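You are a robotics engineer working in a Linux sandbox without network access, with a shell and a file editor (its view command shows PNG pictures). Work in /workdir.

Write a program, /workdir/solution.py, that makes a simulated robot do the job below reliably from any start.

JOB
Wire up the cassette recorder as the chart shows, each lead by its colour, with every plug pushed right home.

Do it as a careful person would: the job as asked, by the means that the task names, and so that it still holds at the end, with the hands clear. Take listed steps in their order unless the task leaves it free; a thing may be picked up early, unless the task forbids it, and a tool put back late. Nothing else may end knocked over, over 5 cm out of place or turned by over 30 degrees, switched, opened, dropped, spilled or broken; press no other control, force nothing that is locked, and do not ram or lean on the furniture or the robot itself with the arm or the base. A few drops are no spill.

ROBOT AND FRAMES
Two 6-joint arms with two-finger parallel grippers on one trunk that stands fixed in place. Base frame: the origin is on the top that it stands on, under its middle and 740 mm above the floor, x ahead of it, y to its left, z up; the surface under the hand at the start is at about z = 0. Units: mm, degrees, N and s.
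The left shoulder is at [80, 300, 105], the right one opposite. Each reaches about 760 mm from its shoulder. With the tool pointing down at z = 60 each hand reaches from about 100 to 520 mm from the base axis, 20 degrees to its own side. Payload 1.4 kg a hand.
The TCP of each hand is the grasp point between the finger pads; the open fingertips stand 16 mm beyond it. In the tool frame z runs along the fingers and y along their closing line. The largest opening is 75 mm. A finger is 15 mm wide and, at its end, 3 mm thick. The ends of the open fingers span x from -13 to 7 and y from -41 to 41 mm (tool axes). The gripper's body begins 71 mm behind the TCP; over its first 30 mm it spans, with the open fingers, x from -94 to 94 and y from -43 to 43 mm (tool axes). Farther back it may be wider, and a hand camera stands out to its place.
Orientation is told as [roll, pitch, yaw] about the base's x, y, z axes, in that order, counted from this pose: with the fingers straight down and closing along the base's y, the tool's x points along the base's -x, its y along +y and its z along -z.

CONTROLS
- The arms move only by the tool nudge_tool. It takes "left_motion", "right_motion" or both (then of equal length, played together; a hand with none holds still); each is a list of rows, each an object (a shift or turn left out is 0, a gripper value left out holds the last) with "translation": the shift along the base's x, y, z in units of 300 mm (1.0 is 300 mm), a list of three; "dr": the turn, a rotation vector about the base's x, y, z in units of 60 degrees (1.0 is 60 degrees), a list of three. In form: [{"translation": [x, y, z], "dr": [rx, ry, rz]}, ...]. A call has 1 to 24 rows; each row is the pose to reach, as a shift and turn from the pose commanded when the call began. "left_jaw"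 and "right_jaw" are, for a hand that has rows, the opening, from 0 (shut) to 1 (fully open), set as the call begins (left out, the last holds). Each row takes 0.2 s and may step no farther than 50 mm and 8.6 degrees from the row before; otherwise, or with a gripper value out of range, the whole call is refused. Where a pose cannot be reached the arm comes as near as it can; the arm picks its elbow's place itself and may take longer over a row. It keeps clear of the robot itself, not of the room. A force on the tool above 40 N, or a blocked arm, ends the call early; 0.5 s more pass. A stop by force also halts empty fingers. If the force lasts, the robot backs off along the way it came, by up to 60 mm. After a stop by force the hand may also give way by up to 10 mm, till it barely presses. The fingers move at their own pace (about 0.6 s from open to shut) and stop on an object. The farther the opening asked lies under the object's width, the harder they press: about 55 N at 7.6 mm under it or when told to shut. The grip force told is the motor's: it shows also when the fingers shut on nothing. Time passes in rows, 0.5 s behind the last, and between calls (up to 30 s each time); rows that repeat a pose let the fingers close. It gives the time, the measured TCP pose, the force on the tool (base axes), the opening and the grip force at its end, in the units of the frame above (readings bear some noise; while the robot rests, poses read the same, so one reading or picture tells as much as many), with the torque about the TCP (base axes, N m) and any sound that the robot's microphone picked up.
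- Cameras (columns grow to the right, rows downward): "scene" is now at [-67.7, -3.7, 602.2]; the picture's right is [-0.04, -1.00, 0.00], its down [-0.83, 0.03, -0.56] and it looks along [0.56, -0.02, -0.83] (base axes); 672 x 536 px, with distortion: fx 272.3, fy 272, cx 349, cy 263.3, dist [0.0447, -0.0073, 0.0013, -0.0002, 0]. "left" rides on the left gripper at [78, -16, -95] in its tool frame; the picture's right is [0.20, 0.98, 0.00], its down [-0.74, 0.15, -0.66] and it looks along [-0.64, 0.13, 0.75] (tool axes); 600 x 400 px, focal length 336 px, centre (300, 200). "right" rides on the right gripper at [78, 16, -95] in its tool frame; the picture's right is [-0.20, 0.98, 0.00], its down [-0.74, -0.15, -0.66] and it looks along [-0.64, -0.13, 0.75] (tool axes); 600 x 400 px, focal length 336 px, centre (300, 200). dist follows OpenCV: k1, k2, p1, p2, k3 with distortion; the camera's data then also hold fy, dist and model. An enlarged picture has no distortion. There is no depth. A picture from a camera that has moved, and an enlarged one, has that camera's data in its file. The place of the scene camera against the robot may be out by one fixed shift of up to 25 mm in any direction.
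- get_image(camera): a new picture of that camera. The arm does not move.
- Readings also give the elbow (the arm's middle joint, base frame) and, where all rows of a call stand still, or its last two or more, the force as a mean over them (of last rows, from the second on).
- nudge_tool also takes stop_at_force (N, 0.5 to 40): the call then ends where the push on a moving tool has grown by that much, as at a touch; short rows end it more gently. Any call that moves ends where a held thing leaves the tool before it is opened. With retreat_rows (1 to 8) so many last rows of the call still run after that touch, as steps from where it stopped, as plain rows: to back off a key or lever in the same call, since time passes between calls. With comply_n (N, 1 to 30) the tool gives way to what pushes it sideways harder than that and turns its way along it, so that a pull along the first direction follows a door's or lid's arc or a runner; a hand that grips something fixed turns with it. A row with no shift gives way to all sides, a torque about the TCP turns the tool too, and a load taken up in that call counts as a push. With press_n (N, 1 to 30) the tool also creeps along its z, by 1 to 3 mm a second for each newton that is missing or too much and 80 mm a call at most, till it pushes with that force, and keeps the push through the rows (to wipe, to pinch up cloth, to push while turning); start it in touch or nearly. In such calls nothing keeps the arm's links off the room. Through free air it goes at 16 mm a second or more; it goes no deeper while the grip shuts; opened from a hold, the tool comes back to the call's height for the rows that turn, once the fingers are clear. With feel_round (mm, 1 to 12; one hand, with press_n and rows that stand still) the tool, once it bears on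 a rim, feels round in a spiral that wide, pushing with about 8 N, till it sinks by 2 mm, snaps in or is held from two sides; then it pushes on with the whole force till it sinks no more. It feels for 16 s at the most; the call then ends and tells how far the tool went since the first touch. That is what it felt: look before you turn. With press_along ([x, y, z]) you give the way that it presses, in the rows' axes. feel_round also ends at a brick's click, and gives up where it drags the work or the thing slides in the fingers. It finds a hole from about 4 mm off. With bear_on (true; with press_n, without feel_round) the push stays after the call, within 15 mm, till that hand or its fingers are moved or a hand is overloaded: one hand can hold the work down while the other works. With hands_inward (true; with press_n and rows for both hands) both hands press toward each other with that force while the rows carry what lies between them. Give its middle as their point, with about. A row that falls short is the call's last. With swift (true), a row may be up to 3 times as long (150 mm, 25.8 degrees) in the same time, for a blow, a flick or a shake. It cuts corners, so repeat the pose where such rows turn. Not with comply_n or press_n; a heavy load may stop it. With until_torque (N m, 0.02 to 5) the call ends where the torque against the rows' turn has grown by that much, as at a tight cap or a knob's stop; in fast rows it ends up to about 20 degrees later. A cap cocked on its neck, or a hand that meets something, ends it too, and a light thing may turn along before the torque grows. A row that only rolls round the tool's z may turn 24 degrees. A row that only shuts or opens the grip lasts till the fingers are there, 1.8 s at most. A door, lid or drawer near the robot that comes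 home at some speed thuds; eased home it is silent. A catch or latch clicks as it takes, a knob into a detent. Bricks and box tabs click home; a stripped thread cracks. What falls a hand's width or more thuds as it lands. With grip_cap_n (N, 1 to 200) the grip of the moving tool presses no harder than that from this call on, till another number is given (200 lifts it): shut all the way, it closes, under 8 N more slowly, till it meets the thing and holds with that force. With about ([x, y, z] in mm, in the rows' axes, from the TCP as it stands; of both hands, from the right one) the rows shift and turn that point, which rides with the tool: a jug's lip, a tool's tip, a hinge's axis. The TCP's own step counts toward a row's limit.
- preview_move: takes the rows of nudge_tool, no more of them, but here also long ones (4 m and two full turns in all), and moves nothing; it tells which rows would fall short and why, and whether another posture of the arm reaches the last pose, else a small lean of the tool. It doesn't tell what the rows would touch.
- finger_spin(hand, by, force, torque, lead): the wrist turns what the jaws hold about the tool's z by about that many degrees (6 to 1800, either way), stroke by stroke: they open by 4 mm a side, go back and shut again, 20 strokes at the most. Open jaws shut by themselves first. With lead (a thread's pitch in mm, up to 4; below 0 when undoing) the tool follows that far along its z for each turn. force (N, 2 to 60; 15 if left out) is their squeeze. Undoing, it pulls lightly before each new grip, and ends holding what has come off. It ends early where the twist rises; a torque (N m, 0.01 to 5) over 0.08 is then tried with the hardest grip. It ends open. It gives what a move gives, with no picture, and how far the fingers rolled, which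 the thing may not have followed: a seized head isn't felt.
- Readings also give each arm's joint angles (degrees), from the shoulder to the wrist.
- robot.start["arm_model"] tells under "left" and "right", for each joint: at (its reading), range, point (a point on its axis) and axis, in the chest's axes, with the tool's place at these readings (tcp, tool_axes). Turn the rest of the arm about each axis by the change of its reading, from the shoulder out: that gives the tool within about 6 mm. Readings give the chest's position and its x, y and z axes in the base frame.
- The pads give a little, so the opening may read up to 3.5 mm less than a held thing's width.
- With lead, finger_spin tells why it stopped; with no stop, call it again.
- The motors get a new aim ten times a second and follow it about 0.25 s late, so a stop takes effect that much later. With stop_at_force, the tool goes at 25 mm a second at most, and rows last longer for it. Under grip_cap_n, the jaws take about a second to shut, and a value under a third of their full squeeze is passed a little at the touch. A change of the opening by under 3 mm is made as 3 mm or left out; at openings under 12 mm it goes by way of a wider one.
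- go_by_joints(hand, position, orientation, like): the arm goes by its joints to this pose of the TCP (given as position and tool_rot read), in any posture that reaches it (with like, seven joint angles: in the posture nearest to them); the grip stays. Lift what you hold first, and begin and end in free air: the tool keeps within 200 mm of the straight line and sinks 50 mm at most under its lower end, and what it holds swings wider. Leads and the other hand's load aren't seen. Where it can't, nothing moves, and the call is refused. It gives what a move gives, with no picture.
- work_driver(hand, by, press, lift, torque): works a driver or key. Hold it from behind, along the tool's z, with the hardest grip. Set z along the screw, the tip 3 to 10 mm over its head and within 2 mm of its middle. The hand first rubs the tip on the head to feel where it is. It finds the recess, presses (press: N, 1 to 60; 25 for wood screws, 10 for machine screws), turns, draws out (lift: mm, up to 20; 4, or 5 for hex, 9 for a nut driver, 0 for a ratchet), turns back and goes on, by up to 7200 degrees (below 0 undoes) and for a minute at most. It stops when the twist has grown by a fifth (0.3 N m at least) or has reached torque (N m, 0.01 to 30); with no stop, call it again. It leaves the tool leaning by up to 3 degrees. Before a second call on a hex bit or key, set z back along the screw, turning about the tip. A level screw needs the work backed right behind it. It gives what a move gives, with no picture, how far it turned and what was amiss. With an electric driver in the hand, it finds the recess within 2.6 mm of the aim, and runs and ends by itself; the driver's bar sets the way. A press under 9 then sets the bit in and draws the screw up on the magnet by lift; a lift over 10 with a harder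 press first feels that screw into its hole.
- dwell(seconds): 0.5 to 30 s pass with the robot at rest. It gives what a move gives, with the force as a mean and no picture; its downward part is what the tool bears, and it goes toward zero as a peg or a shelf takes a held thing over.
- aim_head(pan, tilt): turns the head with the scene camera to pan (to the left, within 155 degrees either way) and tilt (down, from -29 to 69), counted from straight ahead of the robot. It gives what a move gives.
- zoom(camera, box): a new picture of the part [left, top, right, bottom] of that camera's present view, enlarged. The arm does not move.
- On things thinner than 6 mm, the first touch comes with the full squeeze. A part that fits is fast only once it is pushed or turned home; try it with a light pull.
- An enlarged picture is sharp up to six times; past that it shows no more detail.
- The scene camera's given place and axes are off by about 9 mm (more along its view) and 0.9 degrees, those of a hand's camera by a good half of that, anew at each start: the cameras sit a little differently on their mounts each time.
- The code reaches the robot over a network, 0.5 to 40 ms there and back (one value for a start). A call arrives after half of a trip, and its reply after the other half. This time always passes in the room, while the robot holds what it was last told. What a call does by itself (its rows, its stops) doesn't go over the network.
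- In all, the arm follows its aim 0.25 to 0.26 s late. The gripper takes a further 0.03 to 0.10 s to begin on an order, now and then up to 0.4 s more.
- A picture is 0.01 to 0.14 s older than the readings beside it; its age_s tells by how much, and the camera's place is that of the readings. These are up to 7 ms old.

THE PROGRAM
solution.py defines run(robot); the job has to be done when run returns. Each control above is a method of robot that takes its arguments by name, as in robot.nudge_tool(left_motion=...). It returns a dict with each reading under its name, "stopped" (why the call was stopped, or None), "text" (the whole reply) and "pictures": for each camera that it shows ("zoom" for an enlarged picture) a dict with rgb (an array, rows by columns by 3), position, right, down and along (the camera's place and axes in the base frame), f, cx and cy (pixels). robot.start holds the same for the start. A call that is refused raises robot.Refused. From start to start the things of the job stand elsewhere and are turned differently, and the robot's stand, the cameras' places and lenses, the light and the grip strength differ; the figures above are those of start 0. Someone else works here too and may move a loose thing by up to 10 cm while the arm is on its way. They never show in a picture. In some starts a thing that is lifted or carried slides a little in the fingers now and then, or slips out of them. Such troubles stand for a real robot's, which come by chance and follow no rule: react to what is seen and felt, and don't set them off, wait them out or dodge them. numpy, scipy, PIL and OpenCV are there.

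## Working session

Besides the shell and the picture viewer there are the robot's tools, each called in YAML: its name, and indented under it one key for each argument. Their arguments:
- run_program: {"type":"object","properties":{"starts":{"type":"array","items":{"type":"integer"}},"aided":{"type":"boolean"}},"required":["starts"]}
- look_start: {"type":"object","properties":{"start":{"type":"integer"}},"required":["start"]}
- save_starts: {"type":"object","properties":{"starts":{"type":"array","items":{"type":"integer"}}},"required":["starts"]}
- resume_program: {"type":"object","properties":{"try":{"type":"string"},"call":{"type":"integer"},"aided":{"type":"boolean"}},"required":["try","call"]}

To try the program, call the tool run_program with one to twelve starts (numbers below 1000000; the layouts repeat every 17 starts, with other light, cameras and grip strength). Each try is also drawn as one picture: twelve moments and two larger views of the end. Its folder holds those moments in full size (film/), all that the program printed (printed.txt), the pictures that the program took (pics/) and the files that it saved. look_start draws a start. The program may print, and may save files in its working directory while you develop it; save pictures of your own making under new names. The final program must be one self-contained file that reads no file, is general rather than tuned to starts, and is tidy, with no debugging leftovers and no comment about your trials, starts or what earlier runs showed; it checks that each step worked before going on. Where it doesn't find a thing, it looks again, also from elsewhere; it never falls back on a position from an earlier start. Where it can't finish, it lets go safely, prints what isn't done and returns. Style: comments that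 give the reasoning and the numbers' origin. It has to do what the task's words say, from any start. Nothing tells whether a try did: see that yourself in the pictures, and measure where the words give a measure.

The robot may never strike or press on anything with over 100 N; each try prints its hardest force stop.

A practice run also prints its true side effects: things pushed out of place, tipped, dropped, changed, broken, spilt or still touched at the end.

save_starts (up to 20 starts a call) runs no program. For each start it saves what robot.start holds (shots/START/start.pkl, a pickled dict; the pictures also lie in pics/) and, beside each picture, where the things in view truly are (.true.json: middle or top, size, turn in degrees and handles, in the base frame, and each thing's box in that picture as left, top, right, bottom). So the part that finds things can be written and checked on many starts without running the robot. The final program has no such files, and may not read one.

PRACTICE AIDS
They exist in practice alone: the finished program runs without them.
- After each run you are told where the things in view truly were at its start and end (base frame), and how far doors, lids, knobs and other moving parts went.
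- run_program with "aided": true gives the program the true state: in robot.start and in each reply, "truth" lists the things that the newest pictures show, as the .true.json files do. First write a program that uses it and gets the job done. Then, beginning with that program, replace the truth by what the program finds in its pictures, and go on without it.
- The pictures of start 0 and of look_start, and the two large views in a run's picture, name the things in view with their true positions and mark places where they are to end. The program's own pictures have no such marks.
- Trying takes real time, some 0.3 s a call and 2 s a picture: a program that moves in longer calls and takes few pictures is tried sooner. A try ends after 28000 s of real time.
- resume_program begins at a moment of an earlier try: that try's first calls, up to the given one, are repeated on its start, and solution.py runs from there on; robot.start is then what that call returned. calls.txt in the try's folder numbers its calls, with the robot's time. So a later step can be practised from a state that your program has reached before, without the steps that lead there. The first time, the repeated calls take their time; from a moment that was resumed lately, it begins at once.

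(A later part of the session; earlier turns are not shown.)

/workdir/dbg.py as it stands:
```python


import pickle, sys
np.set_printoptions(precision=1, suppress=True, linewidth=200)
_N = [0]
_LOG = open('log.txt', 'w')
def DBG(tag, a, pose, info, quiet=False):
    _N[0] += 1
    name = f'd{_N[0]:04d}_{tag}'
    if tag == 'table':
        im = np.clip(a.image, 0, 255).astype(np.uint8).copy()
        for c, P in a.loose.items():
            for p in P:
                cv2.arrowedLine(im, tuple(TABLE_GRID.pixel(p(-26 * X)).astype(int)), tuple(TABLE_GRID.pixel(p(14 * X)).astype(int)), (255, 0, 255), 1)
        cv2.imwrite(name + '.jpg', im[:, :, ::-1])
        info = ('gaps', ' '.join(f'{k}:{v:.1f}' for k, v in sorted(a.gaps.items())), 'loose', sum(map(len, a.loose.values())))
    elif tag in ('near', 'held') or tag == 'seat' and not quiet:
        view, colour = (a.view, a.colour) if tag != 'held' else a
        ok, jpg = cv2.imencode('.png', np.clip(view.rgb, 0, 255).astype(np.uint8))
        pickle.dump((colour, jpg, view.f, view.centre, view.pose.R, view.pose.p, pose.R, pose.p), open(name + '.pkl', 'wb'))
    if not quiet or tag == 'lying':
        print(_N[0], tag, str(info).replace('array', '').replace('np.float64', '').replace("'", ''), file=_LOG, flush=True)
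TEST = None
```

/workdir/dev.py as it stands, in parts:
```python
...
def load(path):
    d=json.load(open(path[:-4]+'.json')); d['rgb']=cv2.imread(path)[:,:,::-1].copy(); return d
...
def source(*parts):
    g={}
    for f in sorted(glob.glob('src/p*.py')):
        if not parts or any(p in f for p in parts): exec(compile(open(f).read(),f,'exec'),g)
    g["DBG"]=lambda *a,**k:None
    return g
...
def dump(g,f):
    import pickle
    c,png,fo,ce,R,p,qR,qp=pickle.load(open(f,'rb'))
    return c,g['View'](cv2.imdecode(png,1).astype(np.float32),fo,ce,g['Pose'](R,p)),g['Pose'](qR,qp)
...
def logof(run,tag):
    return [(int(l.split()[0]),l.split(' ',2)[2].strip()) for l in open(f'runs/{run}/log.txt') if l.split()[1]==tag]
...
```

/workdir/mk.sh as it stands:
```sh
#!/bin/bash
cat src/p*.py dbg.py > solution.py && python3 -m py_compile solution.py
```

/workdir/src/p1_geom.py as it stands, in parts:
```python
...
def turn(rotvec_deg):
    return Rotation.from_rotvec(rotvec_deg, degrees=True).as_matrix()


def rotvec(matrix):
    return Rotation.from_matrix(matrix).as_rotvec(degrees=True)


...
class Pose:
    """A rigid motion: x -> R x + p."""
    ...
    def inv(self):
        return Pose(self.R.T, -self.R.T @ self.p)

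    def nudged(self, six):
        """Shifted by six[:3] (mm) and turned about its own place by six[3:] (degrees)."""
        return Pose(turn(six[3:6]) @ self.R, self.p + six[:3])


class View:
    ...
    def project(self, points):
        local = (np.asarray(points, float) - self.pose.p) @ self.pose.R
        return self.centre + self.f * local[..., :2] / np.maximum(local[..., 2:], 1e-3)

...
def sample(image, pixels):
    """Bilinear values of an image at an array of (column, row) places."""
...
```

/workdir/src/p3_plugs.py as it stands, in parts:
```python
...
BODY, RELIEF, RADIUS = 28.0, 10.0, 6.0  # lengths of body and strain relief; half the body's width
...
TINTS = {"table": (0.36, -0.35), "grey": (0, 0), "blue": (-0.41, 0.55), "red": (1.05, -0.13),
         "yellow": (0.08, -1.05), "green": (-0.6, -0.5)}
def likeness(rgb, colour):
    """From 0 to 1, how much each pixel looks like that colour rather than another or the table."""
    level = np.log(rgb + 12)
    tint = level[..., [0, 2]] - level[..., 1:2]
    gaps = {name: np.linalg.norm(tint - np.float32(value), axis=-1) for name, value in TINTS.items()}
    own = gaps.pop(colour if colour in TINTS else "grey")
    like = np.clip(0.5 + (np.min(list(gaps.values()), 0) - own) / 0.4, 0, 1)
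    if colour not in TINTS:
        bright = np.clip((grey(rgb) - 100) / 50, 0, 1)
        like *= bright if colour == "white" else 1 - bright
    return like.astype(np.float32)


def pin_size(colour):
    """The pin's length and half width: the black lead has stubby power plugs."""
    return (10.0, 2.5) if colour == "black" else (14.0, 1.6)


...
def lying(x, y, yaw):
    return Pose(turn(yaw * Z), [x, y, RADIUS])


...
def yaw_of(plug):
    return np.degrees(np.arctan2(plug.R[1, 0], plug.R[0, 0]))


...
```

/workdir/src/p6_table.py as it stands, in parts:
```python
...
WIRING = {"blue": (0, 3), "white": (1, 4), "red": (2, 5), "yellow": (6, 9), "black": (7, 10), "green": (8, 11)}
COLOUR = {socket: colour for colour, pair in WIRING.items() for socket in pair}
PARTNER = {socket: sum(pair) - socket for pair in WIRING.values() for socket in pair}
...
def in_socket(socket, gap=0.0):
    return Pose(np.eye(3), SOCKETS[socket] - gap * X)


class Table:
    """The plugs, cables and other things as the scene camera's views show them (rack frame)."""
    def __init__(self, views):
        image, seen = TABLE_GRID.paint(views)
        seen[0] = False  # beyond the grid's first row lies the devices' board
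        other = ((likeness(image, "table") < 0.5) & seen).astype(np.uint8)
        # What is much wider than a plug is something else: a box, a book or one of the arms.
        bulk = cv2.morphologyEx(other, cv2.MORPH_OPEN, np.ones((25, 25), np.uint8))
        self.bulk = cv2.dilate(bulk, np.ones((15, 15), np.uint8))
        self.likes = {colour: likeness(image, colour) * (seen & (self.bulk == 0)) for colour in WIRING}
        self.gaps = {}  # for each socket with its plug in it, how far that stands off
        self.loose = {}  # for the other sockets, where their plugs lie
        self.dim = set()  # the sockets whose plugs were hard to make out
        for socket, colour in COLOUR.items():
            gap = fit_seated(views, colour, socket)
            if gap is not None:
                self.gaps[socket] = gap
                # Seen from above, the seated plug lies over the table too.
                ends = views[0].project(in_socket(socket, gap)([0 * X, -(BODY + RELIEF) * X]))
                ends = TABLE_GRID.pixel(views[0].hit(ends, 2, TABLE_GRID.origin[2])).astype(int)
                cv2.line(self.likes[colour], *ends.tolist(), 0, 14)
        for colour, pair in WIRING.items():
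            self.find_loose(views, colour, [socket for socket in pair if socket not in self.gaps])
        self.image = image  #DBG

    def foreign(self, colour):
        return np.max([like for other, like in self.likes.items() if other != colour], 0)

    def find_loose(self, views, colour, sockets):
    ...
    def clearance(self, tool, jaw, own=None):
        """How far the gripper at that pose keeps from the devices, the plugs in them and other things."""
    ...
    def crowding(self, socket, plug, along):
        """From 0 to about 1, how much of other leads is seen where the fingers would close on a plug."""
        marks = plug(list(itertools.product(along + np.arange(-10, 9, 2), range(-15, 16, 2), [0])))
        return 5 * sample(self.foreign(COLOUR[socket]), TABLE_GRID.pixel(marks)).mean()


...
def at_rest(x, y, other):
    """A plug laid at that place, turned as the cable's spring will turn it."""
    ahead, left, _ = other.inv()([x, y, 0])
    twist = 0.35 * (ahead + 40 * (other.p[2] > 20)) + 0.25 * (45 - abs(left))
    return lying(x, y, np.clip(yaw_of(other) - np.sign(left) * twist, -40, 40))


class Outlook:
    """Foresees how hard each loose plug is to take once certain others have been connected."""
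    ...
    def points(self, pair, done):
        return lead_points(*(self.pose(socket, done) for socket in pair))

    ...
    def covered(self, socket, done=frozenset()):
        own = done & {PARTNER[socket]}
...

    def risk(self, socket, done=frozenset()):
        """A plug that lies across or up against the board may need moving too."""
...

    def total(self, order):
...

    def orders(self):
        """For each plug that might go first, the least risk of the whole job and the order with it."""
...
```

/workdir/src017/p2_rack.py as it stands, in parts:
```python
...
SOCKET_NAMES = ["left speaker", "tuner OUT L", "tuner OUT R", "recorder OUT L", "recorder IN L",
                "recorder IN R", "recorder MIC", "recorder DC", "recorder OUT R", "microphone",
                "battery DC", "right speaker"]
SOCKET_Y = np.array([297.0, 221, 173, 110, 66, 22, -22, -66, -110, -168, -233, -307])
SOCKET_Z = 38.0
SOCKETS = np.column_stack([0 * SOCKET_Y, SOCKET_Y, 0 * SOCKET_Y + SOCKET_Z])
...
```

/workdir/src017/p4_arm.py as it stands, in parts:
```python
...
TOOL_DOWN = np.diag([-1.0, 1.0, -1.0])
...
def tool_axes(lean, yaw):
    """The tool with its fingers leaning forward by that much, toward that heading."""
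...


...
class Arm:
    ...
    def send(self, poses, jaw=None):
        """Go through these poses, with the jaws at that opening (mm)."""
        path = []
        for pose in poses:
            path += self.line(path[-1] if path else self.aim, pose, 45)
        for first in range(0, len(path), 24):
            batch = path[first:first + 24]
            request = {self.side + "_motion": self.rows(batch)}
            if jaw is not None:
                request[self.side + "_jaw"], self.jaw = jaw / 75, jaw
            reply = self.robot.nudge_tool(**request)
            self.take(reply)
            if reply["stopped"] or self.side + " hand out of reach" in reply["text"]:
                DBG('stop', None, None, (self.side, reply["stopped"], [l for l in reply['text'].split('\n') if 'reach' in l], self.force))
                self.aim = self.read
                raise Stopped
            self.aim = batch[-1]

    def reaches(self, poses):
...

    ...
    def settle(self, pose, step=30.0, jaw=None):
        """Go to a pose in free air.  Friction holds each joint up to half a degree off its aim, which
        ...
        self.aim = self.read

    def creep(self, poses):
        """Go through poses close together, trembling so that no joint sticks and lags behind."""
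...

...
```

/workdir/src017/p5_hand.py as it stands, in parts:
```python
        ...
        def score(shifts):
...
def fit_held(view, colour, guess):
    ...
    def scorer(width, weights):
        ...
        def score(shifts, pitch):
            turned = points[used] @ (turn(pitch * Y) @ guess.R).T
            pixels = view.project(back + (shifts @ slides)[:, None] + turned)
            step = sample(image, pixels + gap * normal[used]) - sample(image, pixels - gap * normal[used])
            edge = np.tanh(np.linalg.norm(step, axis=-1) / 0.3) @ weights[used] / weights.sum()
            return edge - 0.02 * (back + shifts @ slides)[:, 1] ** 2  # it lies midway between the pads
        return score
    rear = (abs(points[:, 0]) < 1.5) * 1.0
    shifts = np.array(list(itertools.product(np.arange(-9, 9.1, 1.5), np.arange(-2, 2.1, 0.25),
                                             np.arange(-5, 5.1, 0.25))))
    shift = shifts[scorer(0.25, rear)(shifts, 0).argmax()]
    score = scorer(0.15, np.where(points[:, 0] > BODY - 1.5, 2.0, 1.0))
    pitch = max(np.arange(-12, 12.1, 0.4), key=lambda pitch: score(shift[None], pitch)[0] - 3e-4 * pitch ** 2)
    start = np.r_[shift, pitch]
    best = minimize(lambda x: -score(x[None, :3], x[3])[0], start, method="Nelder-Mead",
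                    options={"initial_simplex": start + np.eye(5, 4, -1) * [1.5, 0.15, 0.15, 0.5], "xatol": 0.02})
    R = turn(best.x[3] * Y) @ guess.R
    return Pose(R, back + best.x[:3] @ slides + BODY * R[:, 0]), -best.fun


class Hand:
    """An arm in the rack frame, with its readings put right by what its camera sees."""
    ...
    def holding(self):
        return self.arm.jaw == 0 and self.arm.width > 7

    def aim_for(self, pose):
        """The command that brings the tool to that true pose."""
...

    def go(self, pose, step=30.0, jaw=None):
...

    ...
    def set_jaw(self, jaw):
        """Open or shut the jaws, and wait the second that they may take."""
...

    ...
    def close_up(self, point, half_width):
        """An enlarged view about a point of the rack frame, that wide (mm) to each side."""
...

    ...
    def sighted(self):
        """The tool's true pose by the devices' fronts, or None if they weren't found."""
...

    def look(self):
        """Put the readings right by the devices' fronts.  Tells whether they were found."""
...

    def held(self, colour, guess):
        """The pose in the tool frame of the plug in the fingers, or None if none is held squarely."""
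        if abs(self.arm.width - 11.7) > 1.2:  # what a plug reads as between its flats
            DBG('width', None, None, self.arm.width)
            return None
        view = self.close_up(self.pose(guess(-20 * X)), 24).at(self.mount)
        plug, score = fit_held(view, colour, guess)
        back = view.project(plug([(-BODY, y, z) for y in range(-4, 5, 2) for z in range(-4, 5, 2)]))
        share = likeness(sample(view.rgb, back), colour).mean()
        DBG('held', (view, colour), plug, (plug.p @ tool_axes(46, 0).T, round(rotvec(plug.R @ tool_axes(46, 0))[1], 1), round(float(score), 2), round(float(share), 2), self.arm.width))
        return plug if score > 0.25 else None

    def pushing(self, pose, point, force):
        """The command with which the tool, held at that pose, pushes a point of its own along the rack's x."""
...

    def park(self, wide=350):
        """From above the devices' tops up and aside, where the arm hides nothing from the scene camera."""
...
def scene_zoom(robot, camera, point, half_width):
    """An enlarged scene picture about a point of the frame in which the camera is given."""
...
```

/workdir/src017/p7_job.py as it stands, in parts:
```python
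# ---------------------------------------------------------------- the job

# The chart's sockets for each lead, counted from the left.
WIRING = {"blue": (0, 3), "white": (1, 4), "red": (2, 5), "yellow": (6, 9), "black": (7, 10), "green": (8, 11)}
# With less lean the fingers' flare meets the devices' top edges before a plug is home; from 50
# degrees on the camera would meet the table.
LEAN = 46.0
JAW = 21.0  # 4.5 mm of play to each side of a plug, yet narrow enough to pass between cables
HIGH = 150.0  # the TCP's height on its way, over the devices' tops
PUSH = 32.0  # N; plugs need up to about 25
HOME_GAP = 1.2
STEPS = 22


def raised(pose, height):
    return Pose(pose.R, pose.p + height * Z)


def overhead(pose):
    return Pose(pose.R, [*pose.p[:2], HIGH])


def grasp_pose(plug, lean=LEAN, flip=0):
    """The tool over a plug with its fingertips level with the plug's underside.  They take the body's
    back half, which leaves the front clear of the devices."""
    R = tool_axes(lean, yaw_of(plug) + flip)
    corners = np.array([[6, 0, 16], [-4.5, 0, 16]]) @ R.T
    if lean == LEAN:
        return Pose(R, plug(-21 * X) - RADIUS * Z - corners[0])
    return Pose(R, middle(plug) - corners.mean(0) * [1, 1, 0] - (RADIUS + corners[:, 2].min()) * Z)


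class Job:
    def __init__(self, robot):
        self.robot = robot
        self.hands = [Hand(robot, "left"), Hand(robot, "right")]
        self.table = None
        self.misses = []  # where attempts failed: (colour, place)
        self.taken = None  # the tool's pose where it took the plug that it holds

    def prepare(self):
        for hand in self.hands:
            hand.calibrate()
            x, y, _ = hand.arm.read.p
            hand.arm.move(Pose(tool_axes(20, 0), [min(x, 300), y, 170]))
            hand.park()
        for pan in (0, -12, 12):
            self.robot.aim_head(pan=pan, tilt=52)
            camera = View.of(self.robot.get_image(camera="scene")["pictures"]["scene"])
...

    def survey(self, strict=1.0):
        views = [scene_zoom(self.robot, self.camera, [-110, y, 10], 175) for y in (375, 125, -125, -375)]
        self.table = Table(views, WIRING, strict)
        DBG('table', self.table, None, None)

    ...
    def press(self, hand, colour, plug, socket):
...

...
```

```bash
cd /workdir; cat > t2.py <<'E'
from dev import *
import time,pickle,re
g=source(); out=pickle.load(open('v/tables.pkl','rb'))
for s in out:
    run=f'017_start{s}'; L=open(f'runs/{run}/log.txt').read().split('\n')
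    plans=[(n,t) for n,t in logof(run,'plan')]
    line=''
    for k,(n,gaps,loose,dim,crowd) in enumerate(out[s]):
        O=g['Outlook']({k:g['lying'](*v) for k,v in loose.items()})
        if k==0:
            t0=time.time(); r,o=min(O.orders()); print(s,'plan',o,round(r,2),[round(O.risk(a,frozenset(o[:i])),1) for i,a in enumerate(o)],round(time.time()-t0,2))
        nx=out[s][k+1][0] if k+1<len(out[s]) else 1e9
        P=[t for m,t in plans if n<m<nx]
        if not P: continue
        w=re.findall(r'-?\d+\.?\d*',P[-1]); xy=np.array(w[:2],float)
        a=min(loose,key=lambda a:np.linalg.norm(np.array(loose[a][:2])-xy))
        ok=k+1<len(out[s]) and out[s][k+1][1].get(a,9)<1.5
        if k<13: line+=f' {a}:{O.covered(a):.1f}/{crowd[a]:.1f}'+('' if ok else '*')
    print(line); print('  last',{k:np.round(v) for k,v in loose.items()})
E
python3 t2.py | sed 's/np.float64//g; s/array//g'
```

```text
0 plan (1, 2, 4, 5, 9, 10, 7, 6, 0, 3, 8, 11) 1.33 [(0.0), (0.0), (0.4), (0.1), (0.0), (0.1), (0.4), (0.1), (0.0), (0.1), (0.0), (0.0)] 0.26
 5:0.0/0.0 6:0.0/0.0 1:0.0/0.1 2:0.1/0.0 4:1.0/0.1 10:0.0/0.0 9:0.1/0.0 7:1.0/0.0* 11:0.0/0.1 0:0.0/0.8* 7:1.0/0.0* 3:0.1/0.8 0:0.2/0.9
  last {7: ([-113.,  -83.,   51.])}
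3 plan (10, 9, 7, 6, 4, 1, 0, 2, 5, 3, 11, 8) 1.75 [(0.0), (0.1), (0.6), (0.1), (0.0), (0.1), (0.0), (0.4), (0.2), (0.2), (0.0), (0.0)] 0.25
 5:0.0/0.0 6:0.0/0.0 11:0.0/0.1 7:0.3/0.0 9:0.4/0.0 8:0.0/0.1* 0:0.0/0.4* 4:0.0/0.0 1:0.0/0.1 0:0.0/0.5 10:0.9/0.0* 3:0.3/0.5 8:0.0/0.1
  last {}
7 plan (0, 11, 10, 1, 2, 5, 4, 9, 7, 6, 3, 8) 2.42 [(0.0), (0.0), (0.1), (0.0), (0.0), (0.0), (1.4), (0.0), (0.0), (0.4), (0.1), (0.4)] 0.26
 11:0.0/0.1 0:0.0/0.4 3:0.0/0.4* 1:0.3/0.0 4:1.0/0.1* 7:0.0/0.0 5:0.0/0.0 2:0.0/0.0 6:0.0/0.0 9:1.0/0.0 10:0.6/0.0*
  last {4: ([-134.,   43.,  -70.]), 10: ([ -13., -148.,    5.])}
9 plan (1, 2, 4, 5, 0, 10, 9, 7, 6, 3, 8, 11) 1.52 [(0.0), (0.0), (0.1), (0.0), (0.0), (0.0), (0.0), (0.5), (0.3), (0.1), (0.0), (0.3)] 0.26
 5:0.0/0.0 6:0.0/0.1 1:0.0/0.0 2:0.0/0.0 4:0.8/0.0 9:0.4/0.0 11:0.0/0.1* 10:0.1/0.0 0:0.0/0.4 3:0.0/0.3 8:0.1/0.0 11:0.0/0.1 7:1.0/0.7*
  last {7: ([ -29., -186.,  -27.])}
12 plan (1, 11, 6, 7, 9, 8, 10, 2, 4, 5, 3, 0) 1.84 [(0.0), (0.0), (0.0), (0.0), (0.7), (0.2), (0.5), (0.0), (0.0), (0.1), (0.1), (0.2)] 0.27
 5:0.0/0.0 6:0.0/0.0 0:0.0/0.3 11:0.0/0.1 10:0.0/0.0 9:0.0/0.0 2:0.1/0.0 4:0.0/0.0 3:0.0/0.3 8:0.5/0.6 1:1.1/0.9* 1:1.1/0.6*
  last {7: ([ -61., -134.,   28.])}
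4 plan (1, 10, 2, 4, 5, 9, 7, 6, 3, 0, 8, 11) 1.54 [(0.0), (0.0), (0.1), (0.1), (0.3), (0.0), (0.4), (0.3), (0.1), (0.0), (0.1), (0.1)] 0.26
 5:0.0/0.0 10:0.0/0.0 4:0.1/0.0 2:1.0/0.0 6:0.0/0.1 9:0.1/0.0 7:0.5/0.4 1:1.0/0.1 3:0.1/0.3* 0:0.0/0.3 3:1.0/0.5* 3:1.0/0.4* 3:0.1/0.3*
  last {}
```

```bash
cd /workdir; cat > t.py <<'E'
from dev import *
import re
A=[]
for r in glob.glob('runs/017*')+glob.glob('runs/016*'):
    r=r[5:]
    for n,t in logof(r,'enter'):
        a=[float(x) for x in re.findall(r'-?\d+\.?\d*',t)]; A.append(a)
        if a[3]<2.4 and not (r=='017_start12' and n>380): print(r,n,a)
A=np.array(A); ok=A[:,3]>2.4
print(ok.sum(),np.percentile(A[ok,:6],[0,5,50,95,100],axis=0))
E
python3 t.py
```

```text
017_start0 176 [-4.3, -1.8, 1.6, 0.6, -2.7, 2.2, -4.7, 1.3, 0.1]
017_start0 493 [-3.2, -0.6, -2.4, -0.9, 3.6, -5.7, -5.7, -1.7, 0.8]
017_start9 268 [-7.4, -1.1, -1.6, 0.1, -1.4, -1.8, -8.0, -0.5, 2.2]
017_start9 273 [-3.9, 0.0, -2.4, -1.0, -0.7, -2.2, -9.5, 0.0, 5.7]
017_start12 173 [-5.3, 0.3, -1.6, 2.1, 0.2, -0.6, -9.3, 1.0, 4.4]
017_start3 139 [-3.5, 0.9, -0.3, 2.2, 0.1, -0.6, -4.3, -1.0, 0.3]
017_start3 399 [-6.7, 3.5, -2.1, 0.1, 3.5, -3.4, -6.2, 2.5, 0.3]
017_start3 404 [-5.5, 1.6, -1.8, -0.0, 2.5, -4.1, -7.1, 2.9, 2.0]
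017_start3 506 [-8.0, 1.2, -4.1, 2.2, 2.9, -3.9, -3.4, 0.4, -0.4]
71 [[-6.8  -3.4  -5.1   2.8  -1.4  -3.3 ]
 [-5.95 -1.7  -2.4   3.2  -0.3  -1.  ]
 [-4.5   0.   -0.4   5.1   0.    0.1 ]
 [-3.25  1.65  1.65  7.    0.6   0.35]
 [-2.1   3.1   2.4   9.4   3.7   3.1 ]]
```

```bash
cd /workdir; python3 - <<'E'
p='src/p6_table.py'; s=open(p).read()
s=s.replace('''        return np.max([like for other, like in self.likes.items() if other != colour], 0)
''','''        """The other leads' map, without the thin fringes in which a colour mixes with the table's."""
        return cv2.medianBlur(np.max([like for other, like in self.likes.items() if other != colour], 0), 5)
''')
s=s.replace('''        self.gaps = {}  # for each''','''        self.foreign = functools.cache(self.foreign)
        self.gaps = {}  # for each''')
open(p,'w').write(s)

p='src/p5_hand.py'; s=open(p).read()
s=s.replace('''            return edge - 0.02 * (back + shifts @ slides)[:, 1] ** 2  # it lies midway between the pads
''','''            # It lies midway between the pads, and as high as the table held it under the fingertips.
            moved = shifts @ slides
            return edge - 0.02 * (back + moved)[:, 1] ** 2 - 0.004 * (moved @ guess.R[:, 2]) ** 2
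''')
s=s.replace('''        return self.arm.jaw == 0 and self.arm.width > 7
''','''        return self.arm.jaw == 0 and self.arm.width > 2

    @property
    def holding_body(self):
        return self.holding and abs(self.arm.width - 11.7) < 1.2  # what a plug reads as between its flats
''')
old=s[s.index('        if abs(self.arm.width - 11.7) > 1.2:'):s.index('        view = self.close_up(self.pose(guess(-20')]
s=s.replace(old,'')
s=s.replace('''        share = likeness(sample(view.rgb, back), colour).mean()
''','''        # The hand's camera sets its own exposure, so it tells black from white only by their place.
        share = likeness(sample(view.rgb, back), colour if colour in TINTS else "grey").mean()
''')
s=s.replace('''        return plug if score > 0.25 else None
''','''        # Good holds score 0.5 to 0.8.  A plug at the very tips of the fingers would fold under the push.
        moved = guess.inv() @ plug
        square = moved.p[2] > -3 and abs(rotvec(moved.R)[1]) < 8
        return plug if self.holding_body and score > 0.38 and share > 0.4 and square else None
''')
open(p,'w').write(s)

p='src/p3_plugs.py'; s=open(p).read()
s=s.replace('''    if colour not in TINTS:
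        bright''','''    if colour in ("black", "white"):
        bright''')
open(p,'w').write(s)

p='src/p4_arm.py'; s=open(p).read()
s=s.replace('''            reply = self.robot.nudge_tool(**request)
''','''            try:
                reply = self.robot.nudge_tool(**request)
            except self.robot.Refused as refusal:
                raise Stopped from refusal
''')
open(p,'w').write(s)

p='src/p7_job.py'; s=open(p).read()
prep=s[s.index('    def prepare(self):'):s.index('    def survey(')]
open(p,'w').write('''# ---------------------------------------------------------------- the job

# With less lean the fingers' flare meets the devices' top edges before a plug is home; from 50
# degrees on the camera would meet the table.
LEAN = 46.0
JAW = 21.0  # 4.5 mm of play to each side of a plug, yet narrow enough to pass between cables
HIGH = 150.0  # the TCP's height on its way, over the devices' tops
PUSH = 32.0  # N; plugs need up to about 25
STEPS = 32  # twelve plugs, and some to be moved aside or tried again


def raised(pose, height):
    return Pose(pose.R, pose.p + height * Z)


def overhead(pose):
    return Pose(pose.R, [*pose.p[:2], HIGH])


def grip_at(along, lean, flip=0):
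    """The tool in a plug's frame, with its fingertips that far along and level with the underside."""
    R = tool_axes(lean, flip)
    corners = np.array([[6, 0, 16], [-4.5, 0, 16]]) @ R.T
    return Pose(R, along * X - corners.mean(0) * [1, 1, 0] - (RADIUS + corners[:, 2].min()) * Z)


GRIP = grip_at(-17.5, LEAN)  # on the body's back half, which leaves the front clear of the devices


class Job:
    def __init__(self, robot):
        self.robot = robot
        self.hands = [Hand(robot, "left"), Hand(robot, "right")]
        self.table = None
        self.misses = []  # where attempts on loose plugs failed: (colour, place)
        self.spots = []  # where plugs were laid down: (socket, place)
        self.presses = [0] * len(SOCKETS)  # how often each seated plug was taken again
        self.carrying = False  # whether the plug in the fingers is off the table and out of its socket

'''+prep+'''    def survey(self):
        for wide in (350, 430):
            views = [scene_zoom(self.robot, self.camera, [-110, y, 10], 175) for y in (375, 125, -125, -375)]
            self.table = Table(views)
            if len(self.table.gaps) + len(self.table.loose) == len(SOCKETS) or wide > 350:
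                break
            for hand in self.hands:  # an arm or its shadow may hide a plug
                hand.park(430)
        DBG('table', self.table, None, None)

    def proud(self):
        """The sockets whose plugs aren't home.  Home plugs read up to 0.4 mm, rarely more, and those
        short of their detent 3 mm or more; what lies between is settled by one more press."""
        return [socket for socket, gap in self.table.gaps.items() if gap > (1.5 if self.presses[socket] else 0.7)]

    def work(self):
        self.prepare()
        self.survey()
        for _ in range(STEPS):
            if not (any(self.press_again(socket) for socket in self.proud()) or self.next_plug()):
                break
            self.survey()

    def undone(self):
        return [f"the {COLOUR[socket]} plug is not home in {name}" for socket, name in enumerate(SOCKET_NAMES)
                if not self.table or socket not in self.table.gaps or socket in self.proud()]

    # ------------------------------------------------------------ choosing

    def failures(self, socket, plug):
        return sum(colour == COLOUR[socket] and np.linalg.norm(place - plug.p) < 20 for colour, place in self.misses)

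    def hand_for(self, poses, hands=None, own=None):
        """The hand that can come down to each of these poses in turn without meeting anything."""
        if min(pose.R[1, 1] for pose in poses) < np.cos(np.radians(130)):  # as far as the wrist rolls
            return None
        if min(self.table.clearance(raised(pose, z), JAW, own) for pose in poses for z in (0, 30, 60)) < 3:
            return None
        side = np.mean([self.hands[0].base.inv()(pose.p)[1] for pose in poses])
        for hand in hands or self.hands[::1 if side > 0 else -1]:
            path = [overhead(poses[0])]
            # Each pose is asked for 8 mm nearer to the robot as well, to leave room for corrections.
            for pose in poses:
                path += [raised(pose, 60), pose, Pose(pose.R, pose.p - 8 * X), raised(pose, 60)]
            if hand.arm.reaches([hand.aim_for(pose) for pose in path + [overhead(poses[-1])]]):
                return hand
        return None

    def carrier(self, socket, plug):
        """The hand that can take a plug as it lies and bring it to the socket."""
        return self.hand_for([plug @ GRIP, in_socket(socket, 26) @ GRIP]) if abs(yaw_of(plug)) < 85 else None

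    def next_plug(self):
        """Connect the plug that leaves the others lying best, or first move one that is, or would
        come to be, under a cable.  Tells whether there was anything to try."""
        table, outlook = self.table, Outlook(self.table.loose)
        crowd = {socket: table.crowding(socket, plug, -17.5) for socket, plug in table.loose.items()}
        failed = {socket: self.failures(socket, plug) for socket, plug in table.loose.items()}

        def cost(option):
            risk, (first, *_) = option
            return risk + 0.5 * crowd[first] + 0.25 * failed[first] + 0.5 * (first in table.dim)
        for risk, order in sorted(outlook.orders(), key=cost):
            socket, plug = order[0], table.loose[order[0]]
            if failed[socket] >= 7:
                continue
            hand = self.carrier(socket, plug)
            DBG('plan', None, None, (COLOUR[socket], plug.p, round(yaw_of(plug)), socket, hand and hand.side, round(float(outlook.covered(socket)), 2), round(float(crowd[socket]), 2), order, round(float(risk), 2)))
            # After two failures the plug is taken another way and laid elsewhere.
            hard = outlook.covered(socket) > 0.9 or crowd[socket] > 0.4 or failed[socket] % 3 == 2
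            if (hard or not hand) and self.move_aside(socket, order, risk + 1 if hand else np.inf):
                return True
            if hand:
                for k, other in enumerate(order[1:], 1):
                    then = min(outlook.risk(other, frozenset(order[:n])) for n in (1, k))
                    moved = sum(s == other for s, _ in self.spots)
                    if then > max(0.55, outlook.risk(other) + 0.2) and moved < 2:
                        if self.move_aside(other, order, risk - 0.3):
                            return True
                self.attempt(self.connect, hand, socket, plug)
                return True
        return False

    def free_spots(self, socket, plug, order, worst=np.inf):
        """Poses on the table from which the plug could be connected in that order with less than the
        worst risk for the whole job: the best first, and 20 mm apart."""
        other, spots = Outlook(self.table.loose).pose(PARTNER[socket], frozenset()), []
        for x, y in itertools.product(range(-50, -126, -15), plug.p[1] + np.arange(-130, 131, 10)):
            spot = at_rest(x, y, other)
            way, apart = np.linalg.norm(spot.p - plug.p), (y - other.p[1]) * np.sign(PARTNER[socket] - socket)
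            if way + abs(yaw_of(plug) - yaw_of(spot)) < 18 or not 35 < apart < 210 or abs(y) > 345:
                continue
            outlook = Outlook({**self.table.loose, socket: spot})
            risk = outlook.total(order) + outlook.covered(socket) / 2 + self.table.crowding(socket, spot, -17.5)
            tried = sum(s == socket and np.linalg.norm(place - spot.p) < 25 for s, place in self.spots)
            if risk < worst:
                spots.append((risk + way / 400 + 0.3 * (tried + self.failures(socket, spot)), spot))
        kept = []
        for _, spot in sorted(spots, key=lambda pair: pair[0]):
            if all(np.linalg.norm(spot.p - better.p) > 20 for better in kept):
                kept.append(spot)
                if self.carrier(socket, spot):
                    yield spot

    def move_aside(self, socket, order, worst):
        """Lay a plug in a better place, if there is one.  For this the fingers may stand steeper, and
        take the plug wherever other leads leave room, down to its strain relief."""
        plug = self.table.loose[socket]
        failed = self.failures(socket, plug)
        others = [Outlook(self.table.loose).points(pair, frozenset()) for pair in WIRING.values() if socket not in pair]

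        def hindered(along):
            near = min(np.linalg.norm((points - plug(along * X))[:, :2], axis=1).min() for points in others)
            return self.table.crowding(socket, plug, along) + np.exp(-near / 15) + abs(along + 15) / 100
        places = sorted((-15, -6, -23, -33), key=hindered)
        places = places[failed // 3 % 4:] + places[:failed // 3 % 4]
        grips = (grip_at(along, lean, flip) for along in places for lean in (25, LEAN, 0, -25) for flip in (0, 180))
        grips = ((hand, grip) for grip in grips for hand in self.hands if self.hand_for([plug @ grip], [hand]))
        spots = list(itertools.islice(self.free_spots(socket, plug, order, worst), 5))
        for hand, grip in itertools.islice(grips, 6) if spots else ():
            # A plug that points backward is turned in two goes.
            for share, spot in itertools.product((0, 0.5), spots):
                goal = lying(*spot.p[:2], yaw_of(spot) + share * (yaw_of(plug) - yaw_of(spot)))
                if self.hand_for([plug @ grip, goal @ grip], [hand]):
                    DBG('shift', None, None, (socket, hand.side, plug.p[:2], round(yaw_of(plug)), goal.p[:2], round(yaw_of(goal)), round(grip(16 * Z)[0]), rotvec(grip.R @ TOOL_DOWN)[1:].round()))
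                    self.attempt(self.shift, hand, socket, plug, grip, goal)
                    return True
        return False

    def press_again(self, socket):
        """Press a proud plug; if that was tried, something is caught behind it, so take it out again."""
        plug = in_socket(socket, self.table.gaps[socket])
        hand = self.presses[socket] < 5 and self.hand_for([plug @ GRIP], own=socket)
        DBG('proud', None, None, (socket, hand and hand.side, self.presses[socket]))
        if hand:
            self.attempt(self.reseat, hand, socket, plug, self.presses[socket] % 2 == 1)
            self.presses[socket] += 1
        return bool(hand)

    # ------------------------------------------------------------ doing

    def attempt(self, action, hand, socket, plug, *details):
        """Do something with a plug, then let go and park the hand whatever came of it."""
        self.carrying = False
        try:
            done = action(hand, socket, plug, *details)
        except Stopped:
            done = False
        if not done:
            self.misses.append((COLOUR[socket], plug.p))
        try:
            if self.carrying and hand.holding:
                self.lay_aside(hand, socket, plug, details[0] if action == self.shift else GRIP)
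        except Stopped:
            pass
        for back in (6, 0, -6):
            try:
                hand.set_jaw(JAW + 4)
                pose = hand.pose.nudged([-back, 0, 0, 0, 0, 0])
                hand.go(raised(pose, 30), step=15)
                hand.go(overhead(pose), step=45)
                break
            except Stopped:
                pass
        hand.park()

    def grasp(self, hand, pose):
        """Shut the fingers at that pose.  Tells whether they hold anything."""
        hand.go(overhead(pose), step=45, jaw=JAW)
        seen = False
        for height in (70, 30):
            hand.settle(raised(pose, height))
            seen = hand.look() or seen
        # Turned far aside, the camera doesn't see the devices, and the fingers may be 4 mm farther out.
        doubt = 0 if seen else 4
        hand.arm.settle(hand.aim_for(raised(pose, 16 + doubt)), jaw=JAW + 2 * doubt)
        # Aiming 4 mm under the table lays the fingertips on it with a few newtons.
        depth = 4 + doubt if pose.p[2] < SOCKET_Z else 0
        hand.arm.creep([hand.aim_for(raised(pose, z)) for z in np.linspace(14 + doubt, -depth, 10)])
        DBG('down', None, None, ((hand.pose.p - pose.p) @ turn(yaw_of(Pose(pose.R @ turn(90 * Z).T, pose.p)) * Z + 90 * Z), hand.arm.force, seen))
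        hand.set_jaw(0)
        DBG('width', None, None, hand.arm.width)
        return hand.holding

    def lift(self, hand, plug, grip, height):
        """Raise a plug, first drawing it back from under those that stand in the sockets."""
        self.carrying = True
        pose = (plug @ grip).nudged([min(-52 - plug.p[0], 0), 0, 0, 0, 0, 0])
        hand.go(raised(pose, 6), step=10)
        hand.go(raised(pose, height), step=12)

    def put_down(self, hand, socket, spot, grip):
        pose = spot @ grip
        self.spots.append((socket, spot.p))
        hand.go(Pose(pose.R, [*pose.p[:2], hand.pose.p[2]]), step=20)
        hand.settle(raised(pose, 16), step=10)
        hand.arm.creep([hand.aim_for(raised(pose, z)) for z in np.linspace(14, -1, 8)])
        self.carrying = False

    def lay_aside(self, hand, socket, plug, grip):
        """Lay a plug that could not be connected on a free spot, to be taken afresh."""
        tool = hand.pose
        hand.go(Pose(tool.R, [min(tool.p[0], -65), *tool.p[1:]]), step=10)
        hand.go(Pose(tool.R, [*hand.pose.p[:2], 70]), step=15)
        order = (socket, *(other for other in self.table.loose if other != socket))
        spots = self.free_spots(socket, lying(-75, tool.p[1], 90), order[:1])
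        spot = next((spot for spot in spots if self.hand_for([spot @ grip], [hand])), lying(-75, tool.p[1], 0))
        DBG('aside', None, None, (socket, spot.p[:2], round(yaw_of(spot))))
        self.put_down(hand, socket, spot, grip)

    def shift(self, hand, socket, plug, grip, spot):
        if not self.grasp(hand, plug @ grip) or hand.arm.width > 13.5:  # wider: a cable is pinched too
            return False
        self.lift(hand, plug, grip, 40)
        self.put_down(hand, socket, spot, grip)
        return True

    def connect(self, hand, socket, plug):
        if not (self.grasp(hand, plug @ GRIP) and hand.holding_body):
            return False
        # A plug with some way to go is carried over the cables that hang from the sockets.
        over, pin = 28 * (abs(plug.p[1] - SOCKET_Y[socket]) > 25), pin_size(COLOUR[socket])[0]
        self.lift(hand, plug, GRIP, SOCKET_Z - RADIUS + over)
        held = GRIP.inv()
        hand.go(raised(in_socket(socket, pin + 22), over) @ GRIP, step=20)
        hand.look()
        for offset in ((0, 0), (0, 0), (0, 1.5), (0, -1.5), (1.5, 0), (-1.5, 0)):
            hand.settle(in_socket(socket, pin + 11) @ held.inv(), step=15)
            held = hand.held(COLOUR[socket], GRIP.inv())
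            if not held or self.table.clearance(in_socket(socket) @ held.inv(), 2 * RADIUS) < 2:
                return False  # the plug was taken badly or has slid in the fingers
            seat = Pose(np.eye(3), SOCKETS[socket] + [0, *offset])
            if not self.line_up(hand, held, pin, seat):
                return False
            if self.enter(hand, held, pin, seat):
                self.carrying = False
                self.push_home(hand, held, pin, socket)
                return True
        return False

    def line_up(self, hand, held, pin, seat):
        """Bring the pin's tip to 3 mm before the hole.  It fails where a cable holds the hand back."""
        hand.look()
        for start in (-9, -4, -4):
            hand.arm.creep([hand.aim_for(Pose(seat.R, seat.p + (depth - pin) * X) @ held.inv())
                            for depth in np.linspace(start, -3, 8)])
            if not hand.look():
                return False
            off = np.linalg.norm((hand.pose(held(pin * X)) - seat.p)[1:])
            DBG('line', None, None, hand.pose(held(pin * X)) - seat.p)
            if off < 1.2:
                break
            hand.arm.aim = hand.arm.read
        return off < 2.5

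    def enter(self, hand, held, pin, seat):
        """Bring the pin into the hole with a few newtons.  Tells whether it went in."""
        def tool(depth):
            return Pose(seat.R, seat.p + (depth - pin) * X) @ held.inv()
        tip = held(pin * X)
        hand.arm.creep([hand.pushing(tool(depth), tip, max(depth, 0) / 2) for depth in np.linspace(-3, 7, 14)])
        reached = (hand.sighted() or hand.pose)(tip) - seat.p
        DBG('enter', None, None, (reached, hand.arm.force))
        # A pin that bears on the front reads up to 1.2 mm deep, and one in the hole 2 mm or more.
        if reached[0] > 1.8 and np.linalg.norm(reached[1:]) < 2.5:
            return True
        hand.arm.creep([hand.pushing(tool(depth), tip, min(depth, 0) / 5) for depth in np.linspace(5, -9, 10)])
        return False

    def push_home(self, hand, held, pin, socket):
        """Push harder step by step, till one step after the plug is seen home."""
        home, tip = in_socket(socket) @ held.inv(), held(pin * X)
        log = []  #DBG
        force, gap = 4, pin
        while force < PUSH:
            was_home = gap < 1.5
            hand.arm.send([hand.pushing(home, tip, force + more) for more in (1, 2, 3, 4)])
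            force += 4
            if force >= 16:
                gap = -(hand.sighted() or hand.pose)(held.p)[0]
                log.append(f"{force}/{-hand.arm.force[0]:.0f}N:{gap:.1f}")  #DBG
            if was_home and not self.presses[socket] or -hand.arm.force[0] > 33:
                break
        DBG('push', None, None, ' '.join(log))
        hand.arm.send([hand.pushing(home, tip, eased) for eased in np.linspace(force, 2, 7)])

    def reseat(self, hand, socket, plug, pull):
        if not (self.grasp(hand, plug @ GRIP) and hand.holding_body and hand.look()):
            return False
        held, pin = hand.pose.inv() @ plug, pin_size(COLOUR[socket])[0]
        if not pull:
            self.push_home(hand, held, pin, socket)
            return True
        # With more than 11 N the wrist would spring down to the table as the plug comes free.
        gaps = np.r_[np.full(6, -plug.p[0]), np.linspace(-plug.p[0], pin + 12, 12)]
        pulls = np.r_[np.linspace(2, 11, 6), np.linspace(11, 0, 12)]
        hand.arm.creep([hand.pushing(in_socket(socket, gap) @ held.inv(), held(pin * X), -force)
                        for gap, force in zip(gaps, pulls)])
        self.carrying = (hand.sighted() or hand.pose)(held.p)[0] < -pin
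        DBG('pull', None, None, (hand.pose(held.p), self.carrying))
        if not self.carrying:
            hand.go(plug @ held.inv(), step=5)
        return True


def run(robot):
    job, reasons = Job(robot), []
    try:
        job.work()
    except GiveUp as reason:
        reasons.append(str(reason))
    except Stopped:
        reasons.append("an arm was stopped")
    reasons += job.undone()
    print(f"Not finished: {'; '.join(reasons)}." if reasons else "All six leads are plugged in and home.")
''')
p='dbg.py'; s=open(p).read()
s=s.replace('''        for c, P in a.loose.items():
            for p in P:
                cv2.arrowedLine(''','''        for c, p in a.loose.items():
                cv2.arrowedLine(''')
s=s.replace("'loose', sum(map(len, a.loose.values())))","'poses', ' '.join(f'{k}@{p.p[0]:.0f}/{p.p[1]:.0f}/{yaw_of(p):.0f}' + '?' * (k in a.dim) for k, p in sorted(a.loose.items())), 'loose', len(a.loose))")
s=s.replace("elif tag in ('near', 'held') or tag == 'seat' and not quiet:","elif tag == 'held':")
open(p,'w').write(s)
E
./mk.sh; cat > sm.py <<'E'
import sys,re
# one line per attempt; -q: only the lines with something amiss
q='-q' in sys.argv
for run in [a for a in sys.argv[1:] if a[0]!='-']:
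    print('==',run)
    lines=[];line='';bad=False
    def flush():
        if line and (bad or not q): print(line)
    for l in open(f'runs/{run}/log.txt'):
        n,tag,rest=l.rstrip().split(' ',2)
        rest=re.sub(r'[()\[\],]','',rest); rest=re.sub(r' +',' ',rest).strip(); w=rest.split()
        if tag=='table':
            g=re.findall(r'(\d+):(-?[\d.]+)',rest); last=rest
            if line and len(g)<=seated: bad=True
            flush(); seated=len(g); bad=seated+int(w[-1])<12
            line=f'{n} T{len(g)}+{w[-1]}'+''.join(f' !{a}:{b}' for a,b in g if float(b)>0.7)
        elif tag=='plan': line+=f' {w[5]}({float(w[1]):.0f},{float(w[2]):.0f},{w[4]}){w[6][0]} c{w[7]}/{w[8]} r{w[-1]}'
        elif tag=='down':
            if abs(float(w[1]))>2.5 or float(w[2])>1.5 or w[-1]=='False': line+=f' d({w[1]} {w[2]}{" blind"*(w[-1]=="False")})'
        elif tag=='width':
            if abs(float(w[0])-11.7)>.6: line+=' W'+w[0]
        elif tag=='held':
            t=f' H({float(w[0]):.0f} {float(w[2]):.0f} {float(w[3]):.0f} {float(w[4]):.2f}'+(f' s{w[5]}' if float(w[5])<.7 else '')+')'
            line+=t
        elif tag=='line':
            e=(float(w[1])**2+float(w[2])**2)**.5
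            if e>=1.2: line+=f' L{e:.1f}'
        elif tag=='enter':
            if ' E(' in line: bad=True
            line+=f' E({w[0]} {w[1]} {w[2]})'
        elif tag=='push': line+=' P'+w[-1]
        elif tag in('seat','lying'): pass
        elif tag=='look': line+=' LF' if 'None' in l else ''
        else: line+=f' {tag.upper()}[{rest[:60]}]'; bad=True
    print(line, last[last.index('poses'):] if w[-1]!='0' else '')
E
cat > t.py <<'E'
from dev import *
import re
g=source(); X=g['X']
G=g['GRIP'].inv(); print(G.p@g['tool_axes'](46,0).T)
R=[]
for r in sorted(glob.glob('runs/017*')):
    r=r[5:]
    for n,t in logof(r,'held'):
        a=[float(x) for x in re.findall(r'-?\d+\.?\d*',t)]
        c,v,p=dump(g,f'runs/{r}/d{n:04d}_held.pkl')
        q,sc=g['fit_held'](v,c,G)
        back=v.project(q([(-28,y,z) for y in range(-4,5,2) for z in range(-4,5,2)]))
        sh=g['likeness'](g['sample'](v.rgb,back),c if c in g['TINTS'] else 'grey').mean()
        m=G.inv()@q; new=q.p@g['tool_axes'](46,0).T
        R.append((sc,sh))
        if sc<.45 or sh<.7 or abs(new[0]-a[0])>2 or abs(new[2]-a[2])>.7: print(r[4:],n,c,a[0],a[2],a[3],a[4],'->',new[[0,2]].round(1),round(g['rotvec'](m.R)[1],1),round(float(sc),2),round(float(sh),2))
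print(len(R))
E
python3 t.py
```

```text
[28.49  0.   -9.43]
start0 170 white 32.6 -11.7 4.5 0.39 -> [ 32.5 -11.7] 4.0 0.42 0.54
start0 282 black 13.1 -10.4 1.0 0.53 -> [32.1 -7. ] -3.6 0.37 0.95
start0 366 black 20.1 -13.1 3.3 0.51 -> [ 20.7 -11.2] -0.9 0.47 0.78
start0 368 black 14.0 -10.7 1.4 0.56 -> [18.1 -8.8] -1.7 0.38 0.99
start0 489 green 24.5 -10.2 0.2 0.57 -> [ 24.3 -11. ] 1.7 0.54 1.0
start0 622 black 26.5 -3.4 -7.4 0.42 -> [16.6 -9.9] 0.5 0.49 0.42
start12 380 white 38.8 -10.6 4.4 0.44 -> [ 38.4 -10.5] 2.6 0.45 0.3
start12 382 white 28.3 -10.2 0.6 0.56 -> [28.1 -9.8] -0.1 0.56 0.61
start12 387 white 28.1 -9.8 -0.2 0.56 -> [27.9 -9.8] -0.3 0.56 0.63
start12 392 white 27.6 -9.8 -0.2 0.56 -> [26.5 -6.5] -6.9 0.55 0.62
start12 397 white 27.8 -9.9 0.0 0.56 -> [27.9 -9.9] 0.0 0.56 0.63
start12 402 white 27.9 -9.9 0.1 0.57 -> [27.7 -9.9] -0.1 0.56 0.62
start12 407 white 28.1 -10.0 0.2 0.57 -> [27.6 -8.2] -3.5 0.52 0.61
start12 436 white 20.6 -13.6 0.5 0.41 -> [ 19.7 -13.6] 0.5 0.35 0.43
start12 438 white 22.3 -15.9 5.1 0.47 -> [ 21.3 -11.3] 0.2 0.35 0.81
start12 475 white 30.0 -13.4 -3.1 0.54 -> [ 37.4 -15.5] 9.0 0.45 0.79
start3 210 green 21.9 -1.2 -12.6 0.48 -> [ 23.1 -10.4] 1.0 0.54 0.98
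start3 212 green 19.2 -7.2 -4.5 0.43 -> [ 23.  -10.4] 1.1 0.47 1.0
start3 262 white 27.5 -9.9 0.1 0.66 -> [ 28.  -10.2] 0.6 0.66 0.61
start3 264 white 27.9 -10.1 0.5 0.61 -> [ 27.9 -10.1] 0.5 0.61 0.5
start3 297 white 22.0 -10.1 0.2 0.57 -> [ 22.  -10.1] 0.2 0.57 0.69
start3 299 white 21.8 -10.1 0.1 0.54 -> [ 21.9 -10.1] 0.1 0.51 0.69
start3 473 black 19.2 -10.5 4.3 0.35 -> [ 19.5 -10.5] 4.3 0.35 1.0
start3 475 black 14.5 -10.1 0.3 0.49 -> [24.9 -9.4] 1.6 0.34 0.98
start3 500 red 24.5 -6.8 -0.9 0.37 -> [25.2 -6.9] -0.8 0.35 0.15
start3 507 red 30.2 -10.5 -1.9 0.38 -> [ 24.9 -10.3] -1.4 0.41 0.84
start3 540 red 32.0 -6.5 -6.9 0.47 -> [ 34.8 -11.5] 3.0 0.44 0.31
start3 573 red 34.3 -7.6 -4.5 0.47 -> [34.5 -7.6] -4.4 0.45 0.33
start7 95 blue 21.8 -16.5 6.1 0.33 -> [37.3 -9.3] 4.8 0.33 0.11
start7 97 blue 22.4 -20.5 10.2 0.39 -> [37.8 -7.9] 4.3 0.31 0.0
start7 134 blue 34.3 -10.9 -6.2 0.49 -> [ 25.8 -11.7] -0.3 0.41 0.83
start7 167 blue 19.3 -7.0 -2.2 0.46 -> [19.9 -7. ] -2.3 0.44 0.99
start7 199 white 27.1 -10.2 -0.0 0.58 -> [ 27.1 -10.2] -0.0 0.57 0.66
start7 432 black 13.8 -9.8 -2.4 0.46 -> [ 33.  -12.1] 3.7 0.3 0.99
start9 166 white 23.9 -10.0 0.7 0.49 -> [ 23.9 -10. ] 0.7 0.49 0.57
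169
```

```bash
cd /workdir; python3 - <<'E'
p='src/p5_hand.py'; s=open(p).read()
s=s.replace('''            return edge - 0.02 * (back + moved)[:, 1] ** 2 - 0.004 * (moved @ guess.R[:, 2]) ** 2
''','''            return edge - 0.02 * (back + moved)[:, 1] ** 2 - 0.004 * (moved @ guess.R[:, 2]) ** 2 - 0.001 * pitch ** 2
''')
s=s.replace("score(shift[None], pitch)[0] - 3e-4 * pitch ** 2)","score(shift[None], pitch)[0])")
s=s.replace("np.arange(-9, 9.1, 1.5), np.arange(-2, 2.1, 0.25)","np.arange(-15, 9.1, 1.5), np.arange(-2, 2.1, 0.25)")
open(p,'w').write(s)
E
./mk.sh; cat > t2.py <<'E'
# offline rehearsal of the planner with its own model as the world
from dev import *
import time,pickle,types,sys
g=source(); out=pickle.load(open('v/tables.pkl','rb'))
log=[]
g['DBG']=lambda tag,a,b,info,**k: log.append((tag,info))
class Arm: 
    def reaches(s,poses): return all(np.hypot(p.p[0]+325,abs(p.p[1])-300)>205 for p in poses if p.p[2]<100)
class H:
    side='left'; arm=Arm(); base=g['Pose'](np.eye(3),np.zeros(3))
    def aim_for(s,p): return p
for s in out:
    J=g['Job'].__new__(g['Job']); J.hands=[H(),H()]; J.misses=[];J.spots=[];J.presses=[0]*12
    T=g['Table'].__new__(g['Table']); T.gaps={}; T.dim=set(); T.loose={k:g['lying'](*v) for k,v in out[s][0][2].items()}
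    T.bulk=np.zeros((330,1080),np.uint8); T.crowding=lambda *a:0; J.table=T; seq=[]
    def attempt(action,hand,socket,plug,*d):
        O=g['Outlook'](T.loose)
        if action.__name__=='connect':
            seq.append(f'{socket}:{O.risk(socket):.1f}'); o=g['PARTNER'][socket]
            if o in T.loose: T.loose[o]=O.pose(o,frozenset([socket]))
            del T.loose[socket]; T.gaps[socket]=0
        else:
            T.loose[socket]=d[1]; J.spots.append((socket,d[1].p)); seq.append(f'S{socket}{plug.p[:2].round()}>{d[1].p[:2].round()}')
    J.attempt=attempt; t0=time.time()
    for _ in range(30):
        if not J.next_plug(): break
    print(s,' '.join(seq),round(time.time()-t0))
E
python3 t2.py
```

```text
0 1:0.0 2:0.0 4:0.4 5:0.1 9:0.0 10:0.1 7:0.4 6:0.1 8:0.0 11:0.0 1
3 10:0.0 S7[ -63. -119.]>[-110. -189.] 6:0.0 9:0.0 4:0.0 1:0.1 2:0.4 5:0.2 7:0.0 S3[-108.  243.]>[-80. 253.] 3:0.0 S8[ -96. -274.]>[ -50. -274.] 8:0.0 4
7 S0[-99. 344.]>[-80. 334.] 0:0.0 11:0.0 10:0.1 S4[-126.   68.]>[-110.   88.] 1:0.0 2:0.0 9:0.0 7:0.0 6:0.4 5:0.0 4:0.5 3:0.0 8:0.4 1
9 1:0.0 2:0.0 4:0.1 5:0.0 0:0.0 10:0.0 9:0.0 7:0.5 6:0.3 3:0.1 S11[ -98. -302.]>[ -65. -292.] 11:0.0 S8[ -98. -223.]>[ -80. -263.] 8:0.0 1
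12 1:0.0 11:0.0 6:0.0 S9[-33. -94.]>[ -50. -114.] 7:0.0 9:0.1 8:0.2 10:0.5 2:0.0 4:0.0 5:0.1 3:0.1 0:0.2 1
4 1:0.0 10:0.0 2:0.1 4:0.1 5:0.3 9:0.0 7:0.4 6:0.3 3:0.1 0:0.0 8:0.1 11:0.1 1
```

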